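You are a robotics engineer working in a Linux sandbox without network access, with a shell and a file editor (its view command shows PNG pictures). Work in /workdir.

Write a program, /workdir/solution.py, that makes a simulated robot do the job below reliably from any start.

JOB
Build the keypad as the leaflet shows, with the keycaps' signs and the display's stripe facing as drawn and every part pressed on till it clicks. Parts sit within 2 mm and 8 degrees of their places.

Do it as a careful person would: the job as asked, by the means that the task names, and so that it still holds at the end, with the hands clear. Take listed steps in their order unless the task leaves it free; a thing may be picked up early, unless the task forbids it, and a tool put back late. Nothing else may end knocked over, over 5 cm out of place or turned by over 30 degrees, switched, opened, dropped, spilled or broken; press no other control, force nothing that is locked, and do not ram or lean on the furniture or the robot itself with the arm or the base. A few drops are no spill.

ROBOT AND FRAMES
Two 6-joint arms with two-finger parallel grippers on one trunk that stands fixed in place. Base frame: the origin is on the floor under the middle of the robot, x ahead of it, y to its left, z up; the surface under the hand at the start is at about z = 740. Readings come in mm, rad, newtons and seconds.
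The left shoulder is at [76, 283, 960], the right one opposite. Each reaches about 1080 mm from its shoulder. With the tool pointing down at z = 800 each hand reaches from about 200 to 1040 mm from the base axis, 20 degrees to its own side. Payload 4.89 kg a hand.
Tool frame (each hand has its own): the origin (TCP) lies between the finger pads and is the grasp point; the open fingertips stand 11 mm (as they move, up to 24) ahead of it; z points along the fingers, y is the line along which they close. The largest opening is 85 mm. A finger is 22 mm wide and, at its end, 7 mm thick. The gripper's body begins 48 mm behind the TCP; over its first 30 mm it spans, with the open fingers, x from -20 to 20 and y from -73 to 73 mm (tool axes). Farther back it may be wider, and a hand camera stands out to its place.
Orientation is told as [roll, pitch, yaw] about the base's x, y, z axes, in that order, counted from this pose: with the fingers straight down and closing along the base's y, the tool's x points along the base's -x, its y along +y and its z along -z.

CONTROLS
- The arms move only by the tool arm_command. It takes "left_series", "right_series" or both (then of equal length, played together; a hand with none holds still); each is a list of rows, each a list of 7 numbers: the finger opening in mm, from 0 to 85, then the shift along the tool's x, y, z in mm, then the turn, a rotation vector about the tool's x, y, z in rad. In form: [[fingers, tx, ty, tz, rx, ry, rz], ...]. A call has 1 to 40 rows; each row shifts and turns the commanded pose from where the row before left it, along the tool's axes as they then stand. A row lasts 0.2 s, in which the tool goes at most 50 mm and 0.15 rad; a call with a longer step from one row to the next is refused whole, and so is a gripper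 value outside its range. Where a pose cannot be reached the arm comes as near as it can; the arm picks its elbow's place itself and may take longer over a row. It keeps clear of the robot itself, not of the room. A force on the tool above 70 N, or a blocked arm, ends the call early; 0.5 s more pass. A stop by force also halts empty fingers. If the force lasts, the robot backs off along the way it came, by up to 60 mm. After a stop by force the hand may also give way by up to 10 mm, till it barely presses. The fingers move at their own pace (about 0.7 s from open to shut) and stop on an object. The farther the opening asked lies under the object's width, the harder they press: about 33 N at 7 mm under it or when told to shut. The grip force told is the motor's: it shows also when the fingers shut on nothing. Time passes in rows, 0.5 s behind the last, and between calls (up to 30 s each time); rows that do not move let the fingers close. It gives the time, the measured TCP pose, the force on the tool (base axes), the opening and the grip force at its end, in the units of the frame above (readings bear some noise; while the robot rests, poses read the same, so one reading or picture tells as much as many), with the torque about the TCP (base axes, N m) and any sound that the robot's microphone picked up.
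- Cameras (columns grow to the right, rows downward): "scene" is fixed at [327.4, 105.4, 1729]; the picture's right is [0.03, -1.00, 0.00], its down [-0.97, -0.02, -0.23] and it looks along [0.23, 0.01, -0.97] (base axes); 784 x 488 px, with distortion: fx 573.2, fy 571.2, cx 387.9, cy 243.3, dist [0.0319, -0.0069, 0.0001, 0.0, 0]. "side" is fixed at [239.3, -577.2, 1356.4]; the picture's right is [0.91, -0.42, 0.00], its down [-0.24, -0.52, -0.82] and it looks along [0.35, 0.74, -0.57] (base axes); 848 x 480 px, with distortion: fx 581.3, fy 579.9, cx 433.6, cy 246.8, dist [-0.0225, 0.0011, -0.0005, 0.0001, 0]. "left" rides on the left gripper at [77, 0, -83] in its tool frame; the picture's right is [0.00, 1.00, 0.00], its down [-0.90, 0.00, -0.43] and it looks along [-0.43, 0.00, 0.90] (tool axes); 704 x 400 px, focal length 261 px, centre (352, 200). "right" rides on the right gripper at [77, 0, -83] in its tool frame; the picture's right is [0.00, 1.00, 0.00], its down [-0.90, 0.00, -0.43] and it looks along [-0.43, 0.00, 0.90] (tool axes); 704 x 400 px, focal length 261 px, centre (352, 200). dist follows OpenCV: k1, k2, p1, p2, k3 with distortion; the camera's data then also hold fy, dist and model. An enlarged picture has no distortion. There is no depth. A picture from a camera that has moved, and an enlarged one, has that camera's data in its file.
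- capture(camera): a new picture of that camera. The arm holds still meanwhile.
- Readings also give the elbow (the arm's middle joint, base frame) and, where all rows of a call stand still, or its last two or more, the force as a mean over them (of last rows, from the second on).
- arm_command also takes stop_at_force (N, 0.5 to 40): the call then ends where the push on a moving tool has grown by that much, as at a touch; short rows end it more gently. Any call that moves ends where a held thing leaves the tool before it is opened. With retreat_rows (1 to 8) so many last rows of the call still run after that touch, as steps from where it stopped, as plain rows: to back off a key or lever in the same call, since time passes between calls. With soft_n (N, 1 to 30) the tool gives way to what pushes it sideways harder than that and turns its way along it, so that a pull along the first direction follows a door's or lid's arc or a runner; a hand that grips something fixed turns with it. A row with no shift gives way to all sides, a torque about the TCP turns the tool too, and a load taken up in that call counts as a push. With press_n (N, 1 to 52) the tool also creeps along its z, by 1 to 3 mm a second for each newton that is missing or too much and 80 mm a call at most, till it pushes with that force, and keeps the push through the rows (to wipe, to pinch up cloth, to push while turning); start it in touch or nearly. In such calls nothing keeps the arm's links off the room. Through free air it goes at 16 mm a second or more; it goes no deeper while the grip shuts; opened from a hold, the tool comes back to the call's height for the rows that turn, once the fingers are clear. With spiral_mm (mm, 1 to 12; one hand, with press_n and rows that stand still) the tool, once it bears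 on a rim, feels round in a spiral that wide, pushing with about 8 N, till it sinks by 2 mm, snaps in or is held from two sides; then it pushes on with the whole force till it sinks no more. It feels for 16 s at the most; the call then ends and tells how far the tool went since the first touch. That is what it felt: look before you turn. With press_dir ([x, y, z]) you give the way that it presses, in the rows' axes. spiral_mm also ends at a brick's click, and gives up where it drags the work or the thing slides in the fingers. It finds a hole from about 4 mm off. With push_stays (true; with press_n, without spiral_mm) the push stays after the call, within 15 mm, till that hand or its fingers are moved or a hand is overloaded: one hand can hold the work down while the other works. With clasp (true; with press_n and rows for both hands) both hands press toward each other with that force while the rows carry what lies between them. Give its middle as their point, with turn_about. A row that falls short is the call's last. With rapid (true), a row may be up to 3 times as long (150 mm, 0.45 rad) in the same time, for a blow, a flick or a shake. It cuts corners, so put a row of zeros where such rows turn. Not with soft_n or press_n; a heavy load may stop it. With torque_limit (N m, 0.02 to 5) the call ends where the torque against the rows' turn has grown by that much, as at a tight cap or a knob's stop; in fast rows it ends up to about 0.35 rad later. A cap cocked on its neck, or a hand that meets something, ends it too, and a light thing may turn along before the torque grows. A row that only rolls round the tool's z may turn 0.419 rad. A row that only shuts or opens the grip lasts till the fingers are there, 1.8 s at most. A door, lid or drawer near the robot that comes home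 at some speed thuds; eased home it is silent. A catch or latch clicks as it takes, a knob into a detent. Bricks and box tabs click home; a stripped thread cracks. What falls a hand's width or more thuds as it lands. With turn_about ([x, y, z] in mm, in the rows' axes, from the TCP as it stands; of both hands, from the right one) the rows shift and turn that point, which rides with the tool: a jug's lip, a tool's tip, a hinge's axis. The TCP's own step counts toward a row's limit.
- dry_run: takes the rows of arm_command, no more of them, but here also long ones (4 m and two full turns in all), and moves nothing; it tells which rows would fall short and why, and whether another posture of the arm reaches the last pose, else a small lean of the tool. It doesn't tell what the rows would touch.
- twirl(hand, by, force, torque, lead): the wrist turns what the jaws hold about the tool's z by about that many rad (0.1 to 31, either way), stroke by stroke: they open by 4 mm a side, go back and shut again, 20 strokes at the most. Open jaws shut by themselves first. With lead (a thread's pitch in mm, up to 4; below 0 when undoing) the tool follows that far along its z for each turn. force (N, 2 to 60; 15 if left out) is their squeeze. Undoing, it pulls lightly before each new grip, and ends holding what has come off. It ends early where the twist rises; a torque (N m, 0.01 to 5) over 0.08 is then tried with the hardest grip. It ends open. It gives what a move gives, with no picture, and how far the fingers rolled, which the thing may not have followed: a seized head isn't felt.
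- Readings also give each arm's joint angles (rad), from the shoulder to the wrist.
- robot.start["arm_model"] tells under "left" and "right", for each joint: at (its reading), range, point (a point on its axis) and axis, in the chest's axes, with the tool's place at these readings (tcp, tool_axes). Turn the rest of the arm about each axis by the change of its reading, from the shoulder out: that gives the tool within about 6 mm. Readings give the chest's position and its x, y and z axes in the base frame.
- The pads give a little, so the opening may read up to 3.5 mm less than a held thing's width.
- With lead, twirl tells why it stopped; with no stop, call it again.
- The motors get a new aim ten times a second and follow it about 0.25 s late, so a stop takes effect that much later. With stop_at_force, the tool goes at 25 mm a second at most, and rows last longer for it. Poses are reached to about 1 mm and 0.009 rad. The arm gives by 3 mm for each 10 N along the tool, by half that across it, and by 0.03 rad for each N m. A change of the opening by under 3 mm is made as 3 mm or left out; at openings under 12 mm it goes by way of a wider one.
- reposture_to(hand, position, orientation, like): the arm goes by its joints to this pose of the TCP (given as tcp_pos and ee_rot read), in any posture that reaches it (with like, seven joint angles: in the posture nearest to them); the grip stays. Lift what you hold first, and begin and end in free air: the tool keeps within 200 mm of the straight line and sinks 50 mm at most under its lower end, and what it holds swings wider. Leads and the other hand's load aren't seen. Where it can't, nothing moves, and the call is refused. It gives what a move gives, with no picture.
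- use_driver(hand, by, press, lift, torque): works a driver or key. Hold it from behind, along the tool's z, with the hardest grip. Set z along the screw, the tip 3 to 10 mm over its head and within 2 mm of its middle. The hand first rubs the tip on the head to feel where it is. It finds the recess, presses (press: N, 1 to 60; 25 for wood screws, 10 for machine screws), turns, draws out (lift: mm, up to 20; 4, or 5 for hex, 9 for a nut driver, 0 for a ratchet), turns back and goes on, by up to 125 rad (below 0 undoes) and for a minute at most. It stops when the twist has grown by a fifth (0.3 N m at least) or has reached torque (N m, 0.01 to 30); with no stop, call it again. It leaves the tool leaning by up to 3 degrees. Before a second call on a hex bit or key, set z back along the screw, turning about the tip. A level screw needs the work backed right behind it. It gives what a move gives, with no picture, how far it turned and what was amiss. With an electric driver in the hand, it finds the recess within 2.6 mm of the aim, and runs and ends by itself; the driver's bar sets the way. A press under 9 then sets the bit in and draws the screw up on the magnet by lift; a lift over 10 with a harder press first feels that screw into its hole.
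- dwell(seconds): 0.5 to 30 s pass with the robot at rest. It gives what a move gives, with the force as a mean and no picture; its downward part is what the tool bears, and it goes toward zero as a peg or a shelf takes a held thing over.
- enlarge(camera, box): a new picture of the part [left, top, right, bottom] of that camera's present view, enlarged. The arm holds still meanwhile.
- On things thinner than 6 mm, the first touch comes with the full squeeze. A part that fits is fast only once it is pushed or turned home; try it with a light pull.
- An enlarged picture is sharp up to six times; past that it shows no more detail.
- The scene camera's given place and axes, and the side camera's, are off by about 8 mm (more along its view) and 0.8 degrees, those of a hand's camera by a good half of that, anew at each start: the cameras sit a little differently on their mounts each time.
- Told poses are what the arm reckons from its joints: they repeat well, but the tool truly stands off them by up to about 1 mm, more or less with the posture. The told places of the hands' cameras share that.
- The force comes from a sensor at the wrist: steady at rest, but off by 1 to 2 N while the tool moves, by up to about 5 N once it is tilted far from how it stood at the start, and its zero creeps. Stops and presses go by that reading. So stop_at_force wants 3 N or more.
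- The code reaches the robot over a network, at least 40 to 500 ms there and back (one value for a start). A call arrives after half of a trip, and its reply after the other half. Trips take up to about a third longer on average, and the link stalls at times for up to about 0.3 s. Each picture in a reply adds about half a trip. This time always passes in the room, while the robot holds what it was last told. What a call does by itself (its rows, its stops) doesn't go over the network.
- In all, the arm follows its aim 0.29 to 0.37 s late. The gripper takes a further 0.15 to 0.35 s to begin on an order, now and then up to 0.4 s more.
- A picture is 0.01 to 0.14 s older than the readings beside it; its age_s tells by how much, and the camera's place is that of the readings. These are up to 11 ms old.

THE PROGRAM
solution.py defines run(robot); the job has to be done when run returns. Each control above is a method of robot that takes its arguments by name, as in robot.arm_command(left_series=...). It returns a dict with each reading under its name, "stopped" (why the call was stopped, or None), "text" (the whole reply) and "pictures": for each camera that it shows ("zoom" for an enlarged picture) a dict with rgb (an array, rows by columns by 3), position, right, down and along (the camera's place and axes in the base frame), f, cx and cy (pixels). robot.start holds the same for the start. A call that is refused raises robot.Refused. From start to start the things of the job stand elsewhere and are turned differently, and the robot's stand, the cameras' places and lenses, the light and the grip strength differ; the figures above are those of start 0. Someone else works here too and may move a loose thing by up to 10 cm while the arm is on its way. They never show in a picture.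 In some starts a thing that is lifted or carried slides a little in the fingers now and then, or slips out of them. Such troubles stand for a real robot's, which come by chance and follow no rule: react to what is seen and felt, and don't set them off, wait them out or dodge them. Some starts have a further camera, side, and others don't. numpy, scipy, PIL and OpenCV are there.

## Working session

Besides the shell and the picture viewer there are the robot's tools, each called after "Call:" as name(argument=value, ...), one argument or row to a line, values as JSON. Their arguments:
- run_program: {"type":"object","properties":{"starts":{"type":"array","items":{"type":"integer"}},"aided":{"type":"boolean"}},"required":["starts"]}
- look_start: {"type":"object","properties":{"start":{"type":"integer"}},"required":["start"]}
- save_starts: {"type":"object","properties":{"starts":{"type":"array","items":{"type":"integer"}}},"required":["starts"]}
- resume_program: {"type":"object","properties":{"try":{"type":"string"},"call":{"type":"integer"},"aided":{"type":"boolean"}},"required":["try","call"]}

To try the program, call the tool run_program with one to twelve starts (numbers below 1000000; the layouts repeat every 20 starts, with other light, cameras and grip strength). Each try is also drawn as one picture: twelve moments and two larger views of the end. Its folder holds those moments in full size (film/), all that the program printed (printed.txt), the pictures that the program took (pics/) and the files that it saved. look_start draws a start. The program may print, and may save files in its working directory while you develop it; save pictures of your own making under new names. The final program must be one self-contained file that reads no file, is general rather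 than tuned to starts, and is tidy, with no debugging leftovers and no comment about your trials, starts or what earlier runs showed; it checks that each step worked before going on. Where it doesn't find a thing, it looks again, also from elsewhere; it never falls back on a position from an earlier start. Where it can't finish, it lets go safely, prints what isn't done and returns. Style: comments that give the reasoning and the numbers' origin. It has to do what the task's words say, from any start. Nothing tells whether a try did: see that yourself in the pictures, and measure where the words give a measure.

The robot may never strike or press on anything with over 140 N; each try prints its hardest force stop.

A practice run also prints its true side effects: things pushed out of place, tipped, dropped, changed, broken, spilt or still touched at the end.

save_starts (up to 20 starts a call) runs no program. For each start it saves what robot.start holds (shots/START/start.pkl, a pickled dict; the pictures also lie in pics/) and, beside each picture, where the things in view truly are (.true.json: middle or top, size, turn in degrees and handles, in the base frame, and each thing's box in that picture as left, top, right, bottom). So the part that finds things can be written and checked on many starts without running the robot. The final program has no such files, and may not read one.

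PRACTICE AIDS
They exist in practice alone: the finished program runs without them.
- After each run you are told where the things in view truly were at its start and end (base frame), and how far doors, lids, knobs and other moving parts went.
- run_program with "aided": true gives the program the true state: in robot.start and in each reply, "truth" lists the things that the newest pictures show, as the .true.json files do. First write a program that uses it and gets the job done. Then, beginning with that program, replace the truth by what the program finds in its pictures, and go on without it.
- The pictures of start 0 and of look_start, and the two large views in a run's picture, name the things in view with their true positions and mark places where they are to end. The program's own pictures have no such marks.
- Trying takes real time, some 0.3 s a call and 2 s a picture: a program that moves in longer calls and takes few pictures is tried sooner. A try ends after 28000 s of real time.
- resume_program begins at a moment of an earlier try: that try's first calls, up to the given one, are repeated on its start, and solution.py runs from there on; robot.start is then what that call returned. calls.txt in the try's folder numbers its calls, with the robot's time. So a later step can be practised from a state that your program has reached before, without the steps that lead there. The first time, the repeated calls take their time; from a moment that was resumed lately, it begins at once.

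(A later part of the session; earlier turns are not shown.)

Call:
run_program(
  starts=[400,401,402,403,404,405,406,407,408,409],
)

```text
start 400: the program ran to its end; ended at 896 s after 615 calls; force stops 0; side effects: none; picture: runs/046_start400/film.png
truly, at the start (base frame, mm): keypad case middle [516.0, -12.0, 756.0], turned 179.0 degrees; key switch middle [546.0, 353.0, 748.0], turned 155.0 degrees; key switch middle [575.0, 97.0, 748.0], turned -66.0 degrees; key switch middle [509.0, 254.0, 748.0], turned 119.0 degrees; key switch middle [733.0, 48.0, 748.0], turned -95.0 degrees; key switch middle [645.0, 86.0, 748.0], turned 75.0 degrees; key switch middle [479.0, 77.0, 748.0], turned -161.0 degrees; key switch middle [719.0, -49.0, 748.0], turned 6.0 degrees; key switch middle [525.0, 181.0, 748.0], turned 65.0 degrees; red keycap middle [722.0, -108.0, 745.0], turned -48.0 degrees; yellow keycap middle [769.0, -149.0, 745.0], turned 36.0 degrees; white keycap middle [719.0, 199.0, 745.0], turned -30.0 degrees; purple keycap middle [690.0, 91.0, 745.0], turned -5.0 degrees; blue keycap middle [672.0, -116.0, 745.0], turned -5.0 degrees; orange keycap middle [603.0, -141.0, 745.0], turned 50.0 degrees; green keycap middle [566.0, -211.0, 745.0], turned -14.0 degrees
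truly, at the end (base frame, mm): keypad case middle [515.0, -13.0, 756.0], turned 179.0 degrees; key switch middle [475.0, 24.0, 763.0], turned 179.0 degrees; key switch middle [475.0, -4.0, 763.0], turned -92.0 degrees; key switch middle [502.0, 24.0, 763.0], turned 89.0 degrees; key switch middle [529.0, -5.0, 763.0], turned -91.0 degrees; key switch middle [556.0, 22.0, 763.0], turned 89.0 degrees; key switch middle [502.0, -4.0, 763.0], turned -92.0 degrees; key switch middle [556.0, -6.0, 763.0], turned -2.0 degrees; key switch middle [529.0, 23.0, 763.0], turned 88.0 degrees; red keycap middle [556.0, -6.0, 771.0], turned -92.0 degrees; yellow keycap middle [529.0, -5.0, 771.0], turned 177.0 degrees; white keycap middle [502.0, -4.0, 771.0], turned -2.0 degrees; purple keycap middle [475.0, -4.0, 771.0], turned -1.0 degrees; blue keycap middle [556.0, 22.0, 771.0], turned 179.0 degrees; orange keycap middle [529.0, 23.0, 771.0], turned 178.0 degrees; green keycap middle [502.0, 24.0, 771.0], turned 178.0 degrees
A part has slipped out of the left hand; it will be looked for.
A part has slipped out of the left hand; it will be looked for.
A part has slipped out of the right hand; it will be looked for.
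The keypad is built.

start 401: the program ran to its end; ended at 702 s after 487 calls; force stops 0; side effects: none; picture: runs/046_start401/film.png
truly, at the start (base frame, mm): keypad case middle [543.0, 113.0, 756.0], turned -88.0 degrees; key switch middle [596.0, 391.0, 748.0], turned -116.0 degrees; key switch middle [436.0, 10.0, 748.0], turned -151.0 degrees; key switch middle [451.0, 248.0, 748.0], turned 124.0 degrees; key switch middle [634.0, 5.0, 748.0], turned 78.0 degrees; key switch middle [393.0, 185.0, 748.0], turned -141.0 degrees; key switch middle [594.0, 219.0, 748.0], turned 56.0 degrees; key switch middle [544.0, -60.0, 748.0], turned 162.0 degrees; key switch middle [649.0, -77.0, 748.0], turned 20.0 degrees; red keycap middle [661.0, -129.0, 745.0], turned -121.0 degrees; yellow keycap middle [740.0, -116.0, 745.0], turned -31.0 degrees; white keycap middle [676.0, 282.0, 745.0], turned -15.0 degrees; purple keycap middle [687.0, 98.0, 745.0], turned 126.0 degrees; blue keycap middle [375.0, -65.0, 745.0], turned 125.0 degrees; orange keycap middle [336.0, 56.0, 745.0], turned 133.0 degrees; green keycap middle [569.0, 2.0, 745.0], turned 176.0 degrees
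truly, at the end (base frame, mm): keypad case middle [542.0, 113.0, 756.0], turned -88.0 degrees; key switch middle [507.0, 71.0, 763.0], turned -178.0 degrees; key switch middle [534.0, 126.0, 763.0], turned -88.0 degrees; key switch middle [506.0, 125.0, 763.0], turned 2.0 degrees; key switch middle [533.0, 153.0, 763.0], turned -179.0 degrees; key switch middle [506.0, 98.0, 763.0], turned -179.0 degrees; key switch middle [505.0, 152.0, 763.0], turned 1.0 degrees; key switch middle [534.0, 99.0, 763.0], turned -87.0 degrees; key switch middle [535.0, 72.0, 763.0], turned 92.0 degrees; red keycap middle [533.0, 153.0, 771.0], turned -88.0 degrees; yellow keycap middle [534.0, 126.0, 771.0], turned -88.0 degrees; white keycap middle [534.0, 99.0, 771.0], turned -88.0 degrees; purple keycap middle [535.0, 72.0, 771.0], turned 92.0 degrees; blue keycap middle [505.0, 152.0, 771.0], turned -88.0 degrees; orange keycap middle [506.0, 125.0, 771.0], turned -88.0 degrees; green keycap middle [506.0, 98.0, 771.0], turned -88.0 degrees
The keypad is built.

start 402: the program ran to its end; ended at 726 s after 514 calls; force stops 0; side effects: none; picture: runs/046_start402/film.png
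truly, at the start (base frame, mm): keypad case middle [539.0, 189.0, 756.0], turned -74.0 degrees; key switch middle [724.0, 5.0, 748.0], turned -13.0 degrees; key switch middle [599.0, 41.0, 748.0], turned -10.0 degrees; key switch middle [748.0, 138.0, 748.0], turned 118.0 degrees; key switch middle [524.0, -68.0, 748.0], turned -50.0 degrees; key switch middle [783.0, -147.0, 748.0], turned -72.0 degrees; key switch middle [645.0, -163.0, 748.0], turned 86.0 degrees; key switch middle [761.0, 47.0, 748.0], turned 128.0 degrees; key switch middle [720.0, 190.0, 748.0], turned 167.0 degrees; red keycap middle [653.0, -129.0, 745.0], turned -82.0 degrees; yellow keycap middle [654.0, -321.0, 745.0], turned 104.0 degrees; white keycap middle [637.0, -269.0, 745.0], turned -93.0 degrees; purple keycap middle [680.0, -82.0, 745.0], turned -69.0 degrees; blue keycap middle [563.0, -45.0, 745.0], turned 31.0 degrees; orange keycap middle [852.0, -185.0, 745.0], turned 170.0 degrees; green keycap middle [787.0, -60.0, 745.0], turned -104.0 degrees
truly, at the end (base frame, mm): keypad case middle [616.0, 241.0, 756.0], turned -78.0 degrees; key switch middle [612.0, 226.0, 763.0], turned 102.0 degrees; key switch middle [600.0, 279.0, 763.0], turned 102.0 degrees; key switch middle [590.0, 194.0, 763.0], turned 12.0 degrees; key switch middle [617.0, 200.0, 763.0], turned 12.0 degrees; key switch middle [578.0, 247.0, 763.0], turned 12.0 degrees; key switch middle [573.0, 273.0, 763.0], turned 102.0 degrees; key switch middle [606.0, 253.0, 763.0], turned -168.0 degrees; key switch middle [584.0, 220.0, 763.0], turned 102.0 degrees; red keycap middle [600.0, 279.0, 771.0], turned 12.0 degrees; yellow keycap middle [606.0, 253.0, 771.0], turned -77.0 degrees; white keycap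 middle [612.0, 226.0, 771.0], turned 12.0 degrees; purple keycap middle [617.0, 200.0, 771.0], turned 102.0 degrees; blue keycap middle [573.0, 273.0, 771.0], turned -77.0 degrees; orange keycap middle [578.0, 247.0, 771.0], turned -78.0 degrees; green keycap middle [584.0, 220.0, 771.0], turned -77.0 degrees
The keypad is built.

start 403: the program ran to its end; ended at 790 s after 602 calls; force stops 0; side effects: none; picture: runs/046_start403/film.png
truly, at the start (base frame, mm): keypad case middle [596.0, -100.0, 756.0], turned 70.0 degrees; key switch middle [679.0, 121.0, 748.0], turned 179.0 degrees; key switch middle [635.0, 132.0, 748.0], turned 111.0 degrees; key switch middle [749.0, 75.0, 748.0], turned 83.0 degrees; key switch middle [661.0, 169.0, 748.0], turned 88.0 degrees; key switch middle [674.0, 244.0, 748.0], turned -39.0 degrees; key switch middle [525.0, 23.0, 748.0], turned -94.0 degrees; key switch middle [482.0, 46.0, 748.0], turned -100.0 degrees; key switch middle [545.0, 193.0, 748.0], turned -85.0 degrees; red keycap middle [723.0, -123.0, 745.0], turned 168.0 degrees; yellow keycap middle [453.0, -142.0, 745.0], turned -95.0 degrees; white keycap middle [601.0, -332.0, 745.0], turned -33.0 degrees; purple keycap middle [783.0, -190.0, 745.0], turned -93.0 degrees; blue keycap middle [512.0, 111.0, 745.0], turned 129.0 degrees; orange keycap middle [523.0, -262.0, 745.0], turned 3.0 degrees; green keycap middle [393.0, -97.0, 745.0], turned -141.0 degrees
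truly, at the end (base frame, mm): keypad case middle [595.0, -100.0, 756.0], turned 70.0 degrees; key switch middle [615.0, -150.0, 763.0], turned 70.0 degrees; key switch middle [617.0, -64.0, 763.0], turned -20.0 degrees; key switch middle [608.0, -90.0, 763.0], turned -19.0 degrees; key switch middle [625.0, -125.0, 763.0], turned -20.0 degrees; key switch middle [643.0, -74.0, 763.0], turned -110.0 degrees; key switch middle [589.0, -141.0, 763.0], turned -20.0 degrees; key switch middle [598.0, -115.0, 763.0], turned -20.0 degrees; key switch middle [634.0, -99.0, 763.0], turned 159.0 degrees; red keycap middle [589.0, -141.0, 771.0], turned -110.0 degrees; yellow keycap middle [598.0, -115.0, 771.0], turned 70.0 degrees; white keycap middle [608.0, -90.0, 771.0], turned 70.0 degrees; purple keycap middle [617.0, -64.0, 771.0], turned -110.0 degrees; blue keycap middle [615.0, -150.0, 771.0], turned 70.0 degrees; orange keycap middle [625.0, -125.0, 771.0], turned 70.0 degrees; green keycap middle [634.0, -99.0, 771.0], turned 70.0 degrees
The keypad is built.

start 404: the program ran to its end; ended at 725 s after 532 calls; force stops 0; side effects: none; picture: runs/046_start404/film.png
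truly, at the start (base frame, mm): keypad case middle [534.0, 0.0, 756.0], turned -83.0 degrees; key switch middle [629.0, 146.0, 748.0], turned -105.0 degrees; key switch middle [406.0, 178.0, 748.0], turned 170.0 degrees; key switch middle [664.0, 231.0, 748.0], turned 91.0 degrees; key switch middle [388.0, -25.0, 748.0], turned -153.0 degrees; key switch middle [625.0, 341.0, 748.0], turned 117.0 degrees; key switch middle [653.0, 11.0, 748.0], turned -6.0 degrees; key switch middle [403.0, 96.0, 748.0], turned 162.0 degrees; key switch middle [661.0, 94.0, 748.0], turned -18.0 degrees; red keycap middle [659.0, -69.0, 745.0], turned 157.0 degrees; yellow keycap middle [564.0, -240.0, 745.0], turned 153.0 degrees; white keycap middle [520.0, -198.0, 745.0], turned -39.0 degrees; purple keycap middle [600.0, -138.0, 745.0], turned -91.0 degrees; blue keycap middle [455.0, -115.0, 745.0], turned -58.0 degrees; orange keycap middle [549.0, -321.0, 745.0], turned -93.0 degrees; green keycap middle [607.0, -300.0, 745.0], turned -52.0 degrees
truly, at the end (base frame, mm): keypad case middle [534.0, 0.0, 756.0], turned -83.0 degrees; key switch middle [494.0, 36.0, 763.0], turned -173.0 degrees; key switch middle [497.0, 9.0, 763.0], turned 97.0 degrees; key switch middle [500.0, -18.0, 763.0], turned 7.0 degrees; key switch middle [525.0, 12.0, 763.0], turned -84.0 degrees; key switch middle [503.0, -45.0, 763.0], turned 7.0 degrees; key switch middle [521.0, 39.0, 763.0], turned 97.0 degrees; key switch middle [531.0, -42.0, 763.0], turned 97.0 degrees; key switch middle [528.0, -15.0, 763.0], turned -84.0 degrees; red keycap middle [521.0, 39.0, 771.0], turned -83.0 degrees; yellow keycap middle [525.0, 12.0, 771.0], turned -83.0 degrees; white keycap middle [528.0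, -15.0, 771.0], turned 7.0 degrees; purple keycap middle [531.0, -42.0, 771.0], turned -83.0 degrees; blue keycap middle [494.0, 36.0, 771.0], turned -83.0 degrees; orange keycap middle [497.0, 9.0, 771.0], turned -83.0 degrees; green keycap middle [500.0, -18.0, 771.0], turned -83.0 degrees
A part has slipped out of the left hand; it will be looked for.
The keypad is built.

start 405: the program ran to its end; ended at 871 s after 633 calls; force stops 0; side effects: none; picture: runs/046_start405/film.png
truly, at the start (base frame, mm): keypad case middle [551.0, 5.0, 756.0], turned -174.0 degrees; key switch middle [474.0, -103.0, 748.0], turned -65.0 degrees; key switch middle [629.0, 105.0, 748.0], turned 13.0 degrees; key switch middle [473.0, 289.0, 748.0], turned -128.0 degrees; key switch middle [653.0, -168.0, 748.0], turned 87.0 degrees; key switch middle [652.0, 140.0, 748.0], turned 92.0 degrees; key switch middle [384.0, 145.0, 748.0], turned 16.0 degrees; key switch middle [631.0, -100.0, 748.0], turned 47.0 degrees; key switch middle [531.0, 234.0, 748.0], turned -17.0 degrees; red keycap middle [703.0, -140.0, 745.0], turned -55.0 degrees; yellow keycap middle [505.0, -293.0, 745.0], turned -166.0 degrees; white keycap middle [678.0, -81.0, 745.0], turned -9.0 degrees; purple keycap middle [448.0, -260.0, 745.0], turned -142.0 degrees; blue keycap middle [511.0, -238.0, 745.0], turned -58.0 degrees; orange keycap middle [693.0, 187.0, 745.0], turned 23.0 degrees; green keycap middle [572.0, -433.0, 745.0], turned -90.0 degrees
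truly, at the end (base frame, mm): keypad case middle [551.0, 5.0, 756.0], turned -173.0 degrees; key switch middle [590.0, 17.0, 763.0], turned -83.0 degrees; key switch middle [510.0, 8.0, 763.0], turned 7.0 degrees; key switch middle [506.0, 36.0, 763.0], turned -83.0 degrees; key switch middle [536.0, 11.0, 763.0], turned 97.0 degrees; key switch middle [587.0, 45.0, 763.0], turned 97.0 degrees; key switch middle [560.0, 42.0, 763.0], turned 6.0 degrees; key switch middle [563.0, 14.0, 763.0], turned 96.0 degrees; key switch middle [533.0, 39.0, 763.0], turned 7.0 degrees; red keycap middle [590.0, 17.0, 771.0], turned -173.0 degrees; yellow keycap middle [563.0, 14.0, 771.0], turned -173.0 degrees; white keycap middle [536.0, 11.0, 771.0], turned 7.0 degrees; purple keycap middle [510.0, 8.0, 771.0], turned -173.0 degrees; blue keycap middle [587.0, 45.0, 771.0], turned -173.0 degrees; orange keycap middle [560.0, 42.0, 771.0], turned -174.0 degrees; green keycap middle [533.0, 39.0, 771.0], turned -173.0 degrees
A part has slipped out of the right hand; it will be looked for.
A part has slipped out of the left hand; it will be looked for.
A part has slipped out of the right hand; it will be looked for.
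The keypad is built.

start 406: the program ran to its end; ended at 574 s after 487 calls; force stops 0; side effects: none; picture: runs/046_start406/film.png
truly, at the start (base frame, mm): keypad case middle [531.0, -76.0, 756.0], turned -64.0 degrees; key switch middle [728.0, -246.0, 748.0], turned -175.0 degrees; key switch middle [633.0, 218.0, 748.0], turned -76.0 degrees; key switch middle [698.0, 7.0, 748.0], turned 127.0 degrees; key switch middle [527.0, 247.0, 748.0], turned -153.0 degrees; key switch middle [799.0, 51.0, 748.0], turned -94.0 degrees; key switch middle [522.0, 73.0, 748.0], turned 97.0 degrees; key switch middle [780.0, 91.0, 748.0], turned -180.0 degrees; key switch middle [642.0, 45.0, 748.0], turned 154.0 degrees; red keycap middle [479.0, -187.0, 745.0], turned 94.0 degrees; yellow keycap middle [674.0, -221.0, 745.0], turned 82.0 degrees; white keycap middle [601.0, -268.0, 745.0], turned -138.0 degrees; purple keycap middle [690.0, -44.0, 745.0], turned -91.0 degrees; blue keycap middle [751.0, -204.0, 745.0], turned 29.0 degrees; orange keycap middle [657.0, -10.0, 745.0], turned 87.0 degrees; green keycap middle [768.0, -130.0, 745.0], turned -106.0 degrees
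truly, at the end (base frame, mm): keypad case middle [530.0, -76.0, 756.0], turned -64.0 degrees; key switch middle [529.0, -91.0, 763.0], turned 116.0 degrees; key switch middle [504.0, -104.0, 763.0], turned -154.0 degrees; key switch middle [517.0, -67.0, 763.0], turned -154.0 degrees; key switch middle [516.0, -128.0, 763.0], turned 116.0 degrees; key switch middle [541.0, -116.0, 763.0], turned -155.0 degrees; key switch middle [480.0, -55.0, 763.0], turned 25.0 degrees; key switch middle [492.0, -79.0, 763.0], turned 116.0 degrees; key switch middle [506.0, -43.0, 763.0], turned -154.0 degrees; red keycap middle [506.0, -43.0, 771.0], turned -155.0 degrees; yellow keycap middle [517.0, -67.0, 771.0], turned -64.0 degrees; white keycap middle [529.0, -91.0, 771.0], turned 116.0 degrees; purple keycap middle [541.0, -116.0, 771.0], turned 116.0 degrees; blue keycap middle [480.0, -55.0, 771.0], turned -64.0 degrees; orange keycap middle [492.0, -79.0, 771.0], turned -64.0 degrees; green keycap middle [504.0, -104.0, 771.0], turned -64.0 degrees
The keypad is built.

start 407: the program ran to its end; ended at 901 s after 545 calls; force stops 0; side effects: none; picture: runs/046_start407/film.png
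truly, at the start (base frame, mm): keypad case middle [336.0, 172.0, 756.0], turned 168.0 degrees; key switch middle [594.0, 66.0, 748.0], turned -161.0 degrees; key switch middle [660.0, 325.0, 748.0], turned 34.0 degrees; key switch middle [644.0, 187.0, 748.0], turned -104.0 degrees; key switch middle [586.0, 185.0, 748.0], turned 132.0 degrees; key switch middle [599.0, 126.0, 748.0], turned 141.0 degrees; key switch middle [547.0, 271.0, 748.0], turned -121.0 degrees; key switch middle [678.0, 111.0, 748.0], turned 122.0 degrees; key switch middle [518.0, -176.0, 748.0], turned -86.0 degrees; red keycap middle [531.0, -301.0, 745.0], turned 14.0 degrees; yellow keycap middle [545.0, -74.0, 745.0], turned 75.0 degrees; white keycap middle [556.0, -139.0, 745.0], turned 67.0 degrees; purple keycap middle [639.0, -19.0, 745.0], turned 76.0 degrees; blue keycap middle [694.0, -71.0, 745.0], turned 58.0 degrees; orange keycap middle [627.0, -56.0, 745.0], turned 102.0 degrees; green keycap middle [706.0, -293.0, 745.0], turned 122.0 degrees
truly, at the end (base frame, mm): keypad case middle [334.0, 173.0, 756.0], turned 168.0 degrees; key switch middle [381.0, 200.0, 763.0], turned 167.0 degrees; key switch middle [302.0, 217.0, 763.0], turned -12.0 degrees; key switch middle [355.0, 205.0, 763.0], turned -103.0 degrees; key switch middle [322.0, 184.0, 763.0], turned 168.0 degrees; key switch middle [296.0, 190.0, 763.0], turned 168.0 degrees; key switch middle [349.0, 178.0, 763.0], turned -103.0 degrees; key switch middle [328.0, 211.0, 763.0], turned 168.0 degrees; key switch middle [375.0, 172.0, 763.0], turned -103.0 degrees; red keycap middle [375.0, 172.0, 771.0], turned -13.0 degrees; yellow keycap middle [349.0, 178.0, 771.0], turned 167.0 degrees; white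 keycap middle [322.0, 184.0, 771.0], turned 78.0 degrees; purple keycap middle [296.0, 190.0, 771.0], turned -12.0 degrees; blue keycap middle [381.0, 200.0, 771.0], turned 168.0 degrees; orange keycap middle [355.0, 205.0, 771.0], turned 168.0 degrees; green keycap middle [328.0, 211.0, 771.0], turned 168.0 degrees
The keypad is built.

start 408: the program ran to its end; ended at 637 s after 521 calls; force stops 0; side effects: none; picture: runs/046_start408/film.png
truly, at the start (base frame, mm): keypad case middle [710.0, -92.0, 756.0], turned 164.0 degrees; key switch middle [660.0, 77.0, 748.0], turned -75.0 degrees; key switch middle [756.0, 157.0, 748.0], turned 22.0 degrees; key switch middle [592.0, 29.0, 748.0], turned -86.0 degrees; key switch middle [616.0, -199.0, 748.0], turned 105.0 degrees; key switch middle [694.0, 38.0, 748.0], turned -100.0 degrees; key switch middle [615.0, 71.0, 748.0], turned 110.0 degrees; key switch middle [746.0, 63.0, 748.0], turned 150.0 degrees; key switch middle [733.0, 100.0, 748.0], turned -93.0 degrees; red keycap middle [727.0, -305.0, 745.0], turned -175.0 degrees; yellow keycap middle [698.0, -238.0, 745.0], turned -147.0 degrees; white keycap middle [659.0, -193.0, 745.0], turned 29.0 degrees; purple keycap middle [615.0, -241.0, 745.0], turned 177.0 degrees; blue keycap middle [552.0, -67.0, 745.0], turned -53.0 degrees; orange keycap middle [547.0, -111.0, 745.0], turned -16.0 degrees; green keycap middle [466.0, -296.0, 745.0], turned 15.0 degrees
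truly, at the end (base frame, mm): keypad case middle [710.0, -92.0, 756.0], turned 164.0 degrees; key switch middle [759.0, -68.0, 763.0], turned -106.0 degrees; key switch middle [681.0, -46.0, 763.0], turned -16.0 degrees; key switch middle [699.0, -80.0, 763.0], turned -106.0 degrees; key switch middle [725.0, -88.0, 763.0], turned 164.0 degrees; key switch middle [751.0, -95.0, 763.0], turned -106.0 degrees; key switch middle [733.0, -61.0, 763.0], turned 75.0 degrees; key switch middle [673.0, -73.0, 763.0], turned 164.0 degrees; key switch middle [707.0, -53.0, 763.0], turned -106.0 degrees; red keycap middle [751.0, -95.0, 771.0], turned 165.0 degrees; yellow keycap middle [725.0, -88.0, 771.0], turned 164.0 degrees; white keycap middle [699.0, -80.0, 771.0], turned -16.0 degrees; purple keycap middle [673.0, -73.0, 771.0], turned 165.0 degrees; blue keycap middle [759.0, -68.0, 771.0], turned 165.0 degrees; orange keycap middle [733.0, -61.0, 771.0], turned 165.0 degrees; green keycap middle [707.0, -53.0, 771.0], turned 165.0 degrees
The keypad is built.

start 409: the program ran to its end; ended at 752 s after 536 calls; force stops 0; side effects: none; picture: runs/046_start409/film.png
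truly, at the start (base frame, mm): keypad case middle [465.0, 39.0, 756.0], turned -46.0 degrees; key switch middle [437.0, 242.0, 748.0], turned 141.0 degrees; key switch middle [645.0, 160.0, 748.0], turned -53.0 degrees; key switch middle [534.0, 380.0, 748.0], turned 35.0 degrees; key switch middle [657.0, 120.0, 748.0], turned -51.0 degrees; key switch middle [643.0, 3.0, 748.0], turned -88.0 degrees; key switch middle [732.0, 313.0, 748.0], turned 12.0 degrees; key switch middle [490.0, 236.0, 748.0], turned -96.0 degrees; key switch middle [703.0, 108.0, 748.0], turned -136.0 degrees; red keycap middle [647.0, 40.0, 745.0], turned 101.0 degrees; yellow keycap middle [611.0, -112.0, 745.0], turned 168.0 degrees; white keycap middle [581.0, 55.0, 745.0], turned 45.0 degrees; purple keycap middle [563.0, -267.0, 745.0], turned 67.0 degrees; blue keycap middle [667.0, -45.0, 745.0], turned 59.0 degrees; orange keycap middle [691.0, 290.0, 745.0], turned 10.0 degrees; green keycap middle [743.0, -12.0, 745.0], turned 116.0 degrees
truly, at the end (base frame, mm): keypad case middle [464.0, 38.0, 756.0], turned -45.0 degrees; key switch middle [468.0, 23.0, 763.0], turned 134.0 degrees; key switch middle [410.0, 42.0, 763.0], turned -45.0 degrees; key switch middle [448.0, 3.0, 763.0], turned -46.0 degrees; key switch middle [487.0, 4.0, 763.0], turned -46.0 degrees; key switch middle [430.0, 62.0, 763.0], turned -47.0 degrees; key switch middle [467.0, -16.0, 763.0], turned -45.0 degrees; key switch middle [449.0, 42.0, 763.0], turned -136.0 degrees; key switch middle [429.0, 23.0, 763.0], turned -136.0 degrees; red keycap middle [430.0, 62.0, 771.0], turned 44.0 degrees; yellow keycap middle [449.0, 42.0, 771.0], turned -46.0 degrees; white keycap middle [468.0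, 23.0, 771.0], turned 44.0 degrees; purple keycap middle [487.0, 4.0, 771.0], turned -46.0 degrees; blue keycap middle [410.0, 42.0, 771.0], turned -45.0 degrees; orange keycap middle [429.0, 23.0, 771.0], turned -46.0 degrees; green keycap middle [448.0, 3.0, 771.0], turned -46.0 degrees
The keypad is built.
```

```bash
cd /workdir && python3 dev/fin.py 046_ && for d in runs/046_*; do echo $d $(grep -c slipped $d/printed.txt); done; cat dev/fin.py
```

```text
runs/046_start400 3
runs/046_start401 0
runs/046_start402 0
runs/046_start403 0
runs/046_start404 1
runs/046_start405 3
runs/046_start406 0
runs/046_start407 0
runs/046_start408 0
runs/046_start409 0
import sys,glob,re
from PIL import Image,ImageDraw
runs=sorted(glob.glob(f'/workdir/runs/{sys.argv[1]}*'),key=lambda r:int(r.split('start')[-1]))
ims=[]
for r in runs:
    f=sorted(glob.glob(r+'/pics/*_zoom.png'),key=lambda f:int(f.split('/')[-1].split('_')[0]))[-1]
    im=Image.open(f).crop((132,0,592,400)).resize((368,320)); ImageDraw.Draw(im).text((4,4),r.split('/')[-1],fill=(255,0,0)); ims.append(im)
o=Image.new('RGB',(368*4,320*((len(ims)+3)//4)))
for k,i in enumerate(ims): o.paste(i,((k%4)*368,(k//4)*320))
o.save('/workdir/view/g.png')
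```

View /workdir/view/g.png

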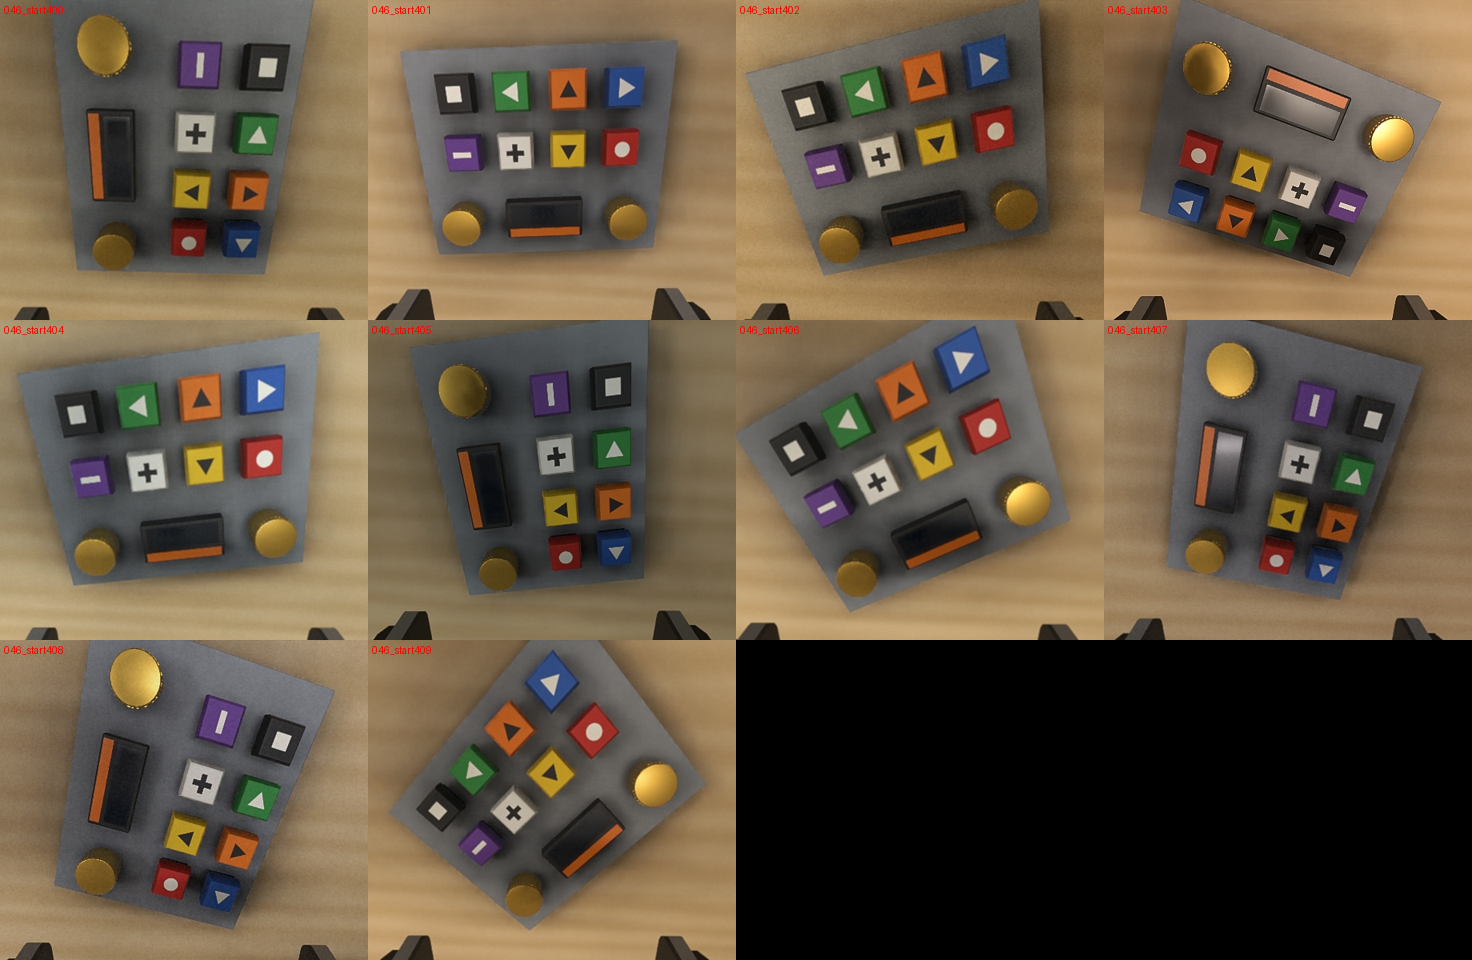

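```bash
cd /workdir && ls runs/046_start402 runs/046_start402/film; head -c 1500 runs/046_start402/calls.txt; echo; for d in runs/046_*; do echo $d clicks=$(grep -ci click $d/calls.txt) thud=$(grep -ci thud $d/calls.txt); done; cat runs/046_start402/printed.txt
```

```text
runs/046_start402:
calls.txt
film
film.png
pics
printed.txt
solution.py

runs/046_start402/film:
00_0s.png
01_34s.png
02_61s.png
03_98s.png
04_139s.png
05_175s.png
06_241s.png
07_303s.png
08_419s.png
09_576s.png
10_640s.png
11_726s.png
1 1.4 s arm_command
2 1.6 s enlarge
3 3.3 s arm_command
4 3.5 s enlarge
5 5.7 s arm_command
6 5.9 s enlarge
7 8.1 s arm_command
8 8.3 s enlarge
9 11.1 s arm_command
10 13.0 s arm_command
11 13.2 s enlarge
12 16.0 s arm_command
13 16.2 s enlarge
14 19.1 s arm_command
15 19.3 s enlarge
16 22.2 s arm_command
17 22.4 s enlarge
18 27.3 s arm_command
19 33.8 s arm_command
20 34.9 s arm_command
21 35.1 s enlarge
22 38.1 s arm_command
23 38.3 s enlarge
24 41.5 s arm_command
25 46.8 s arm_command
26 47.9 s arm_command
27 48.1 s enlarge
28 51.1 s arm_command
29 55.2 s arm_command
30 55.4 s enlarge
31 58.3 s arm_command
32 58.5 s enlarge
33 61.3 s arm_command
34 61.5 s enlarge
35 64.3 s arm_command
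36 64.6 s enlarge
37 69.5 s arm_command
38 74.9 s arm_command
39 75.9 s arm_command
40 76.1 s enlarge
41 79.7 s arm_command
42 79.9 s enlarge
43 81.5 s arm_command
44 82.6 s arm_command
45 82.8 s enlarge
46 85.0 s arm_command
47 86.1 s arm_command
48 87.5 s arm_command
49 88.6 s arm_command
50 92.3 s arm_command
51 94.0 s arm_command
52 94.2 s enlarge
53 94.5 s enlarge
54 95.7 s arm_command
55 98.1 s arm_command
56 99.2 s arm_command
57 100.2 s arm_command
58 101.3 s arm_command
59 102.4 s arm_command
60 103.4 s arm_command
61 104.5 s arm_command
62 105.6 s arm_command
63 106.6 s arm_command
64 108.6 s arm_command
65 109.6 s arm_command
66 113.1 s arm_command
67 113.3 s enlarge
68 115.5 s arm_command
69 116.6 s arm_command
70 116.8 s enlarge
71 119.0 s arm_command
72 120.5 s arm_command
73 12
runs/046_start400 clicks=0 thud=0
runs/046_start401 clicks=0 thud=0
runs/046_start402 clicks=0 thud=0
runs/046_start403 clicks=0 thud=0
runs/046_start404 clicks=0 thud=0
runs/046_start405 clicks=0 thud=0
runs/046_start406 clicks=0 thud=0
runs/046_start407 clicks=0 thud=0
runs/046_start408 clicks=0 thud=0
runs/046_start409 clicks=0 thud=0
The keypad is built.
```

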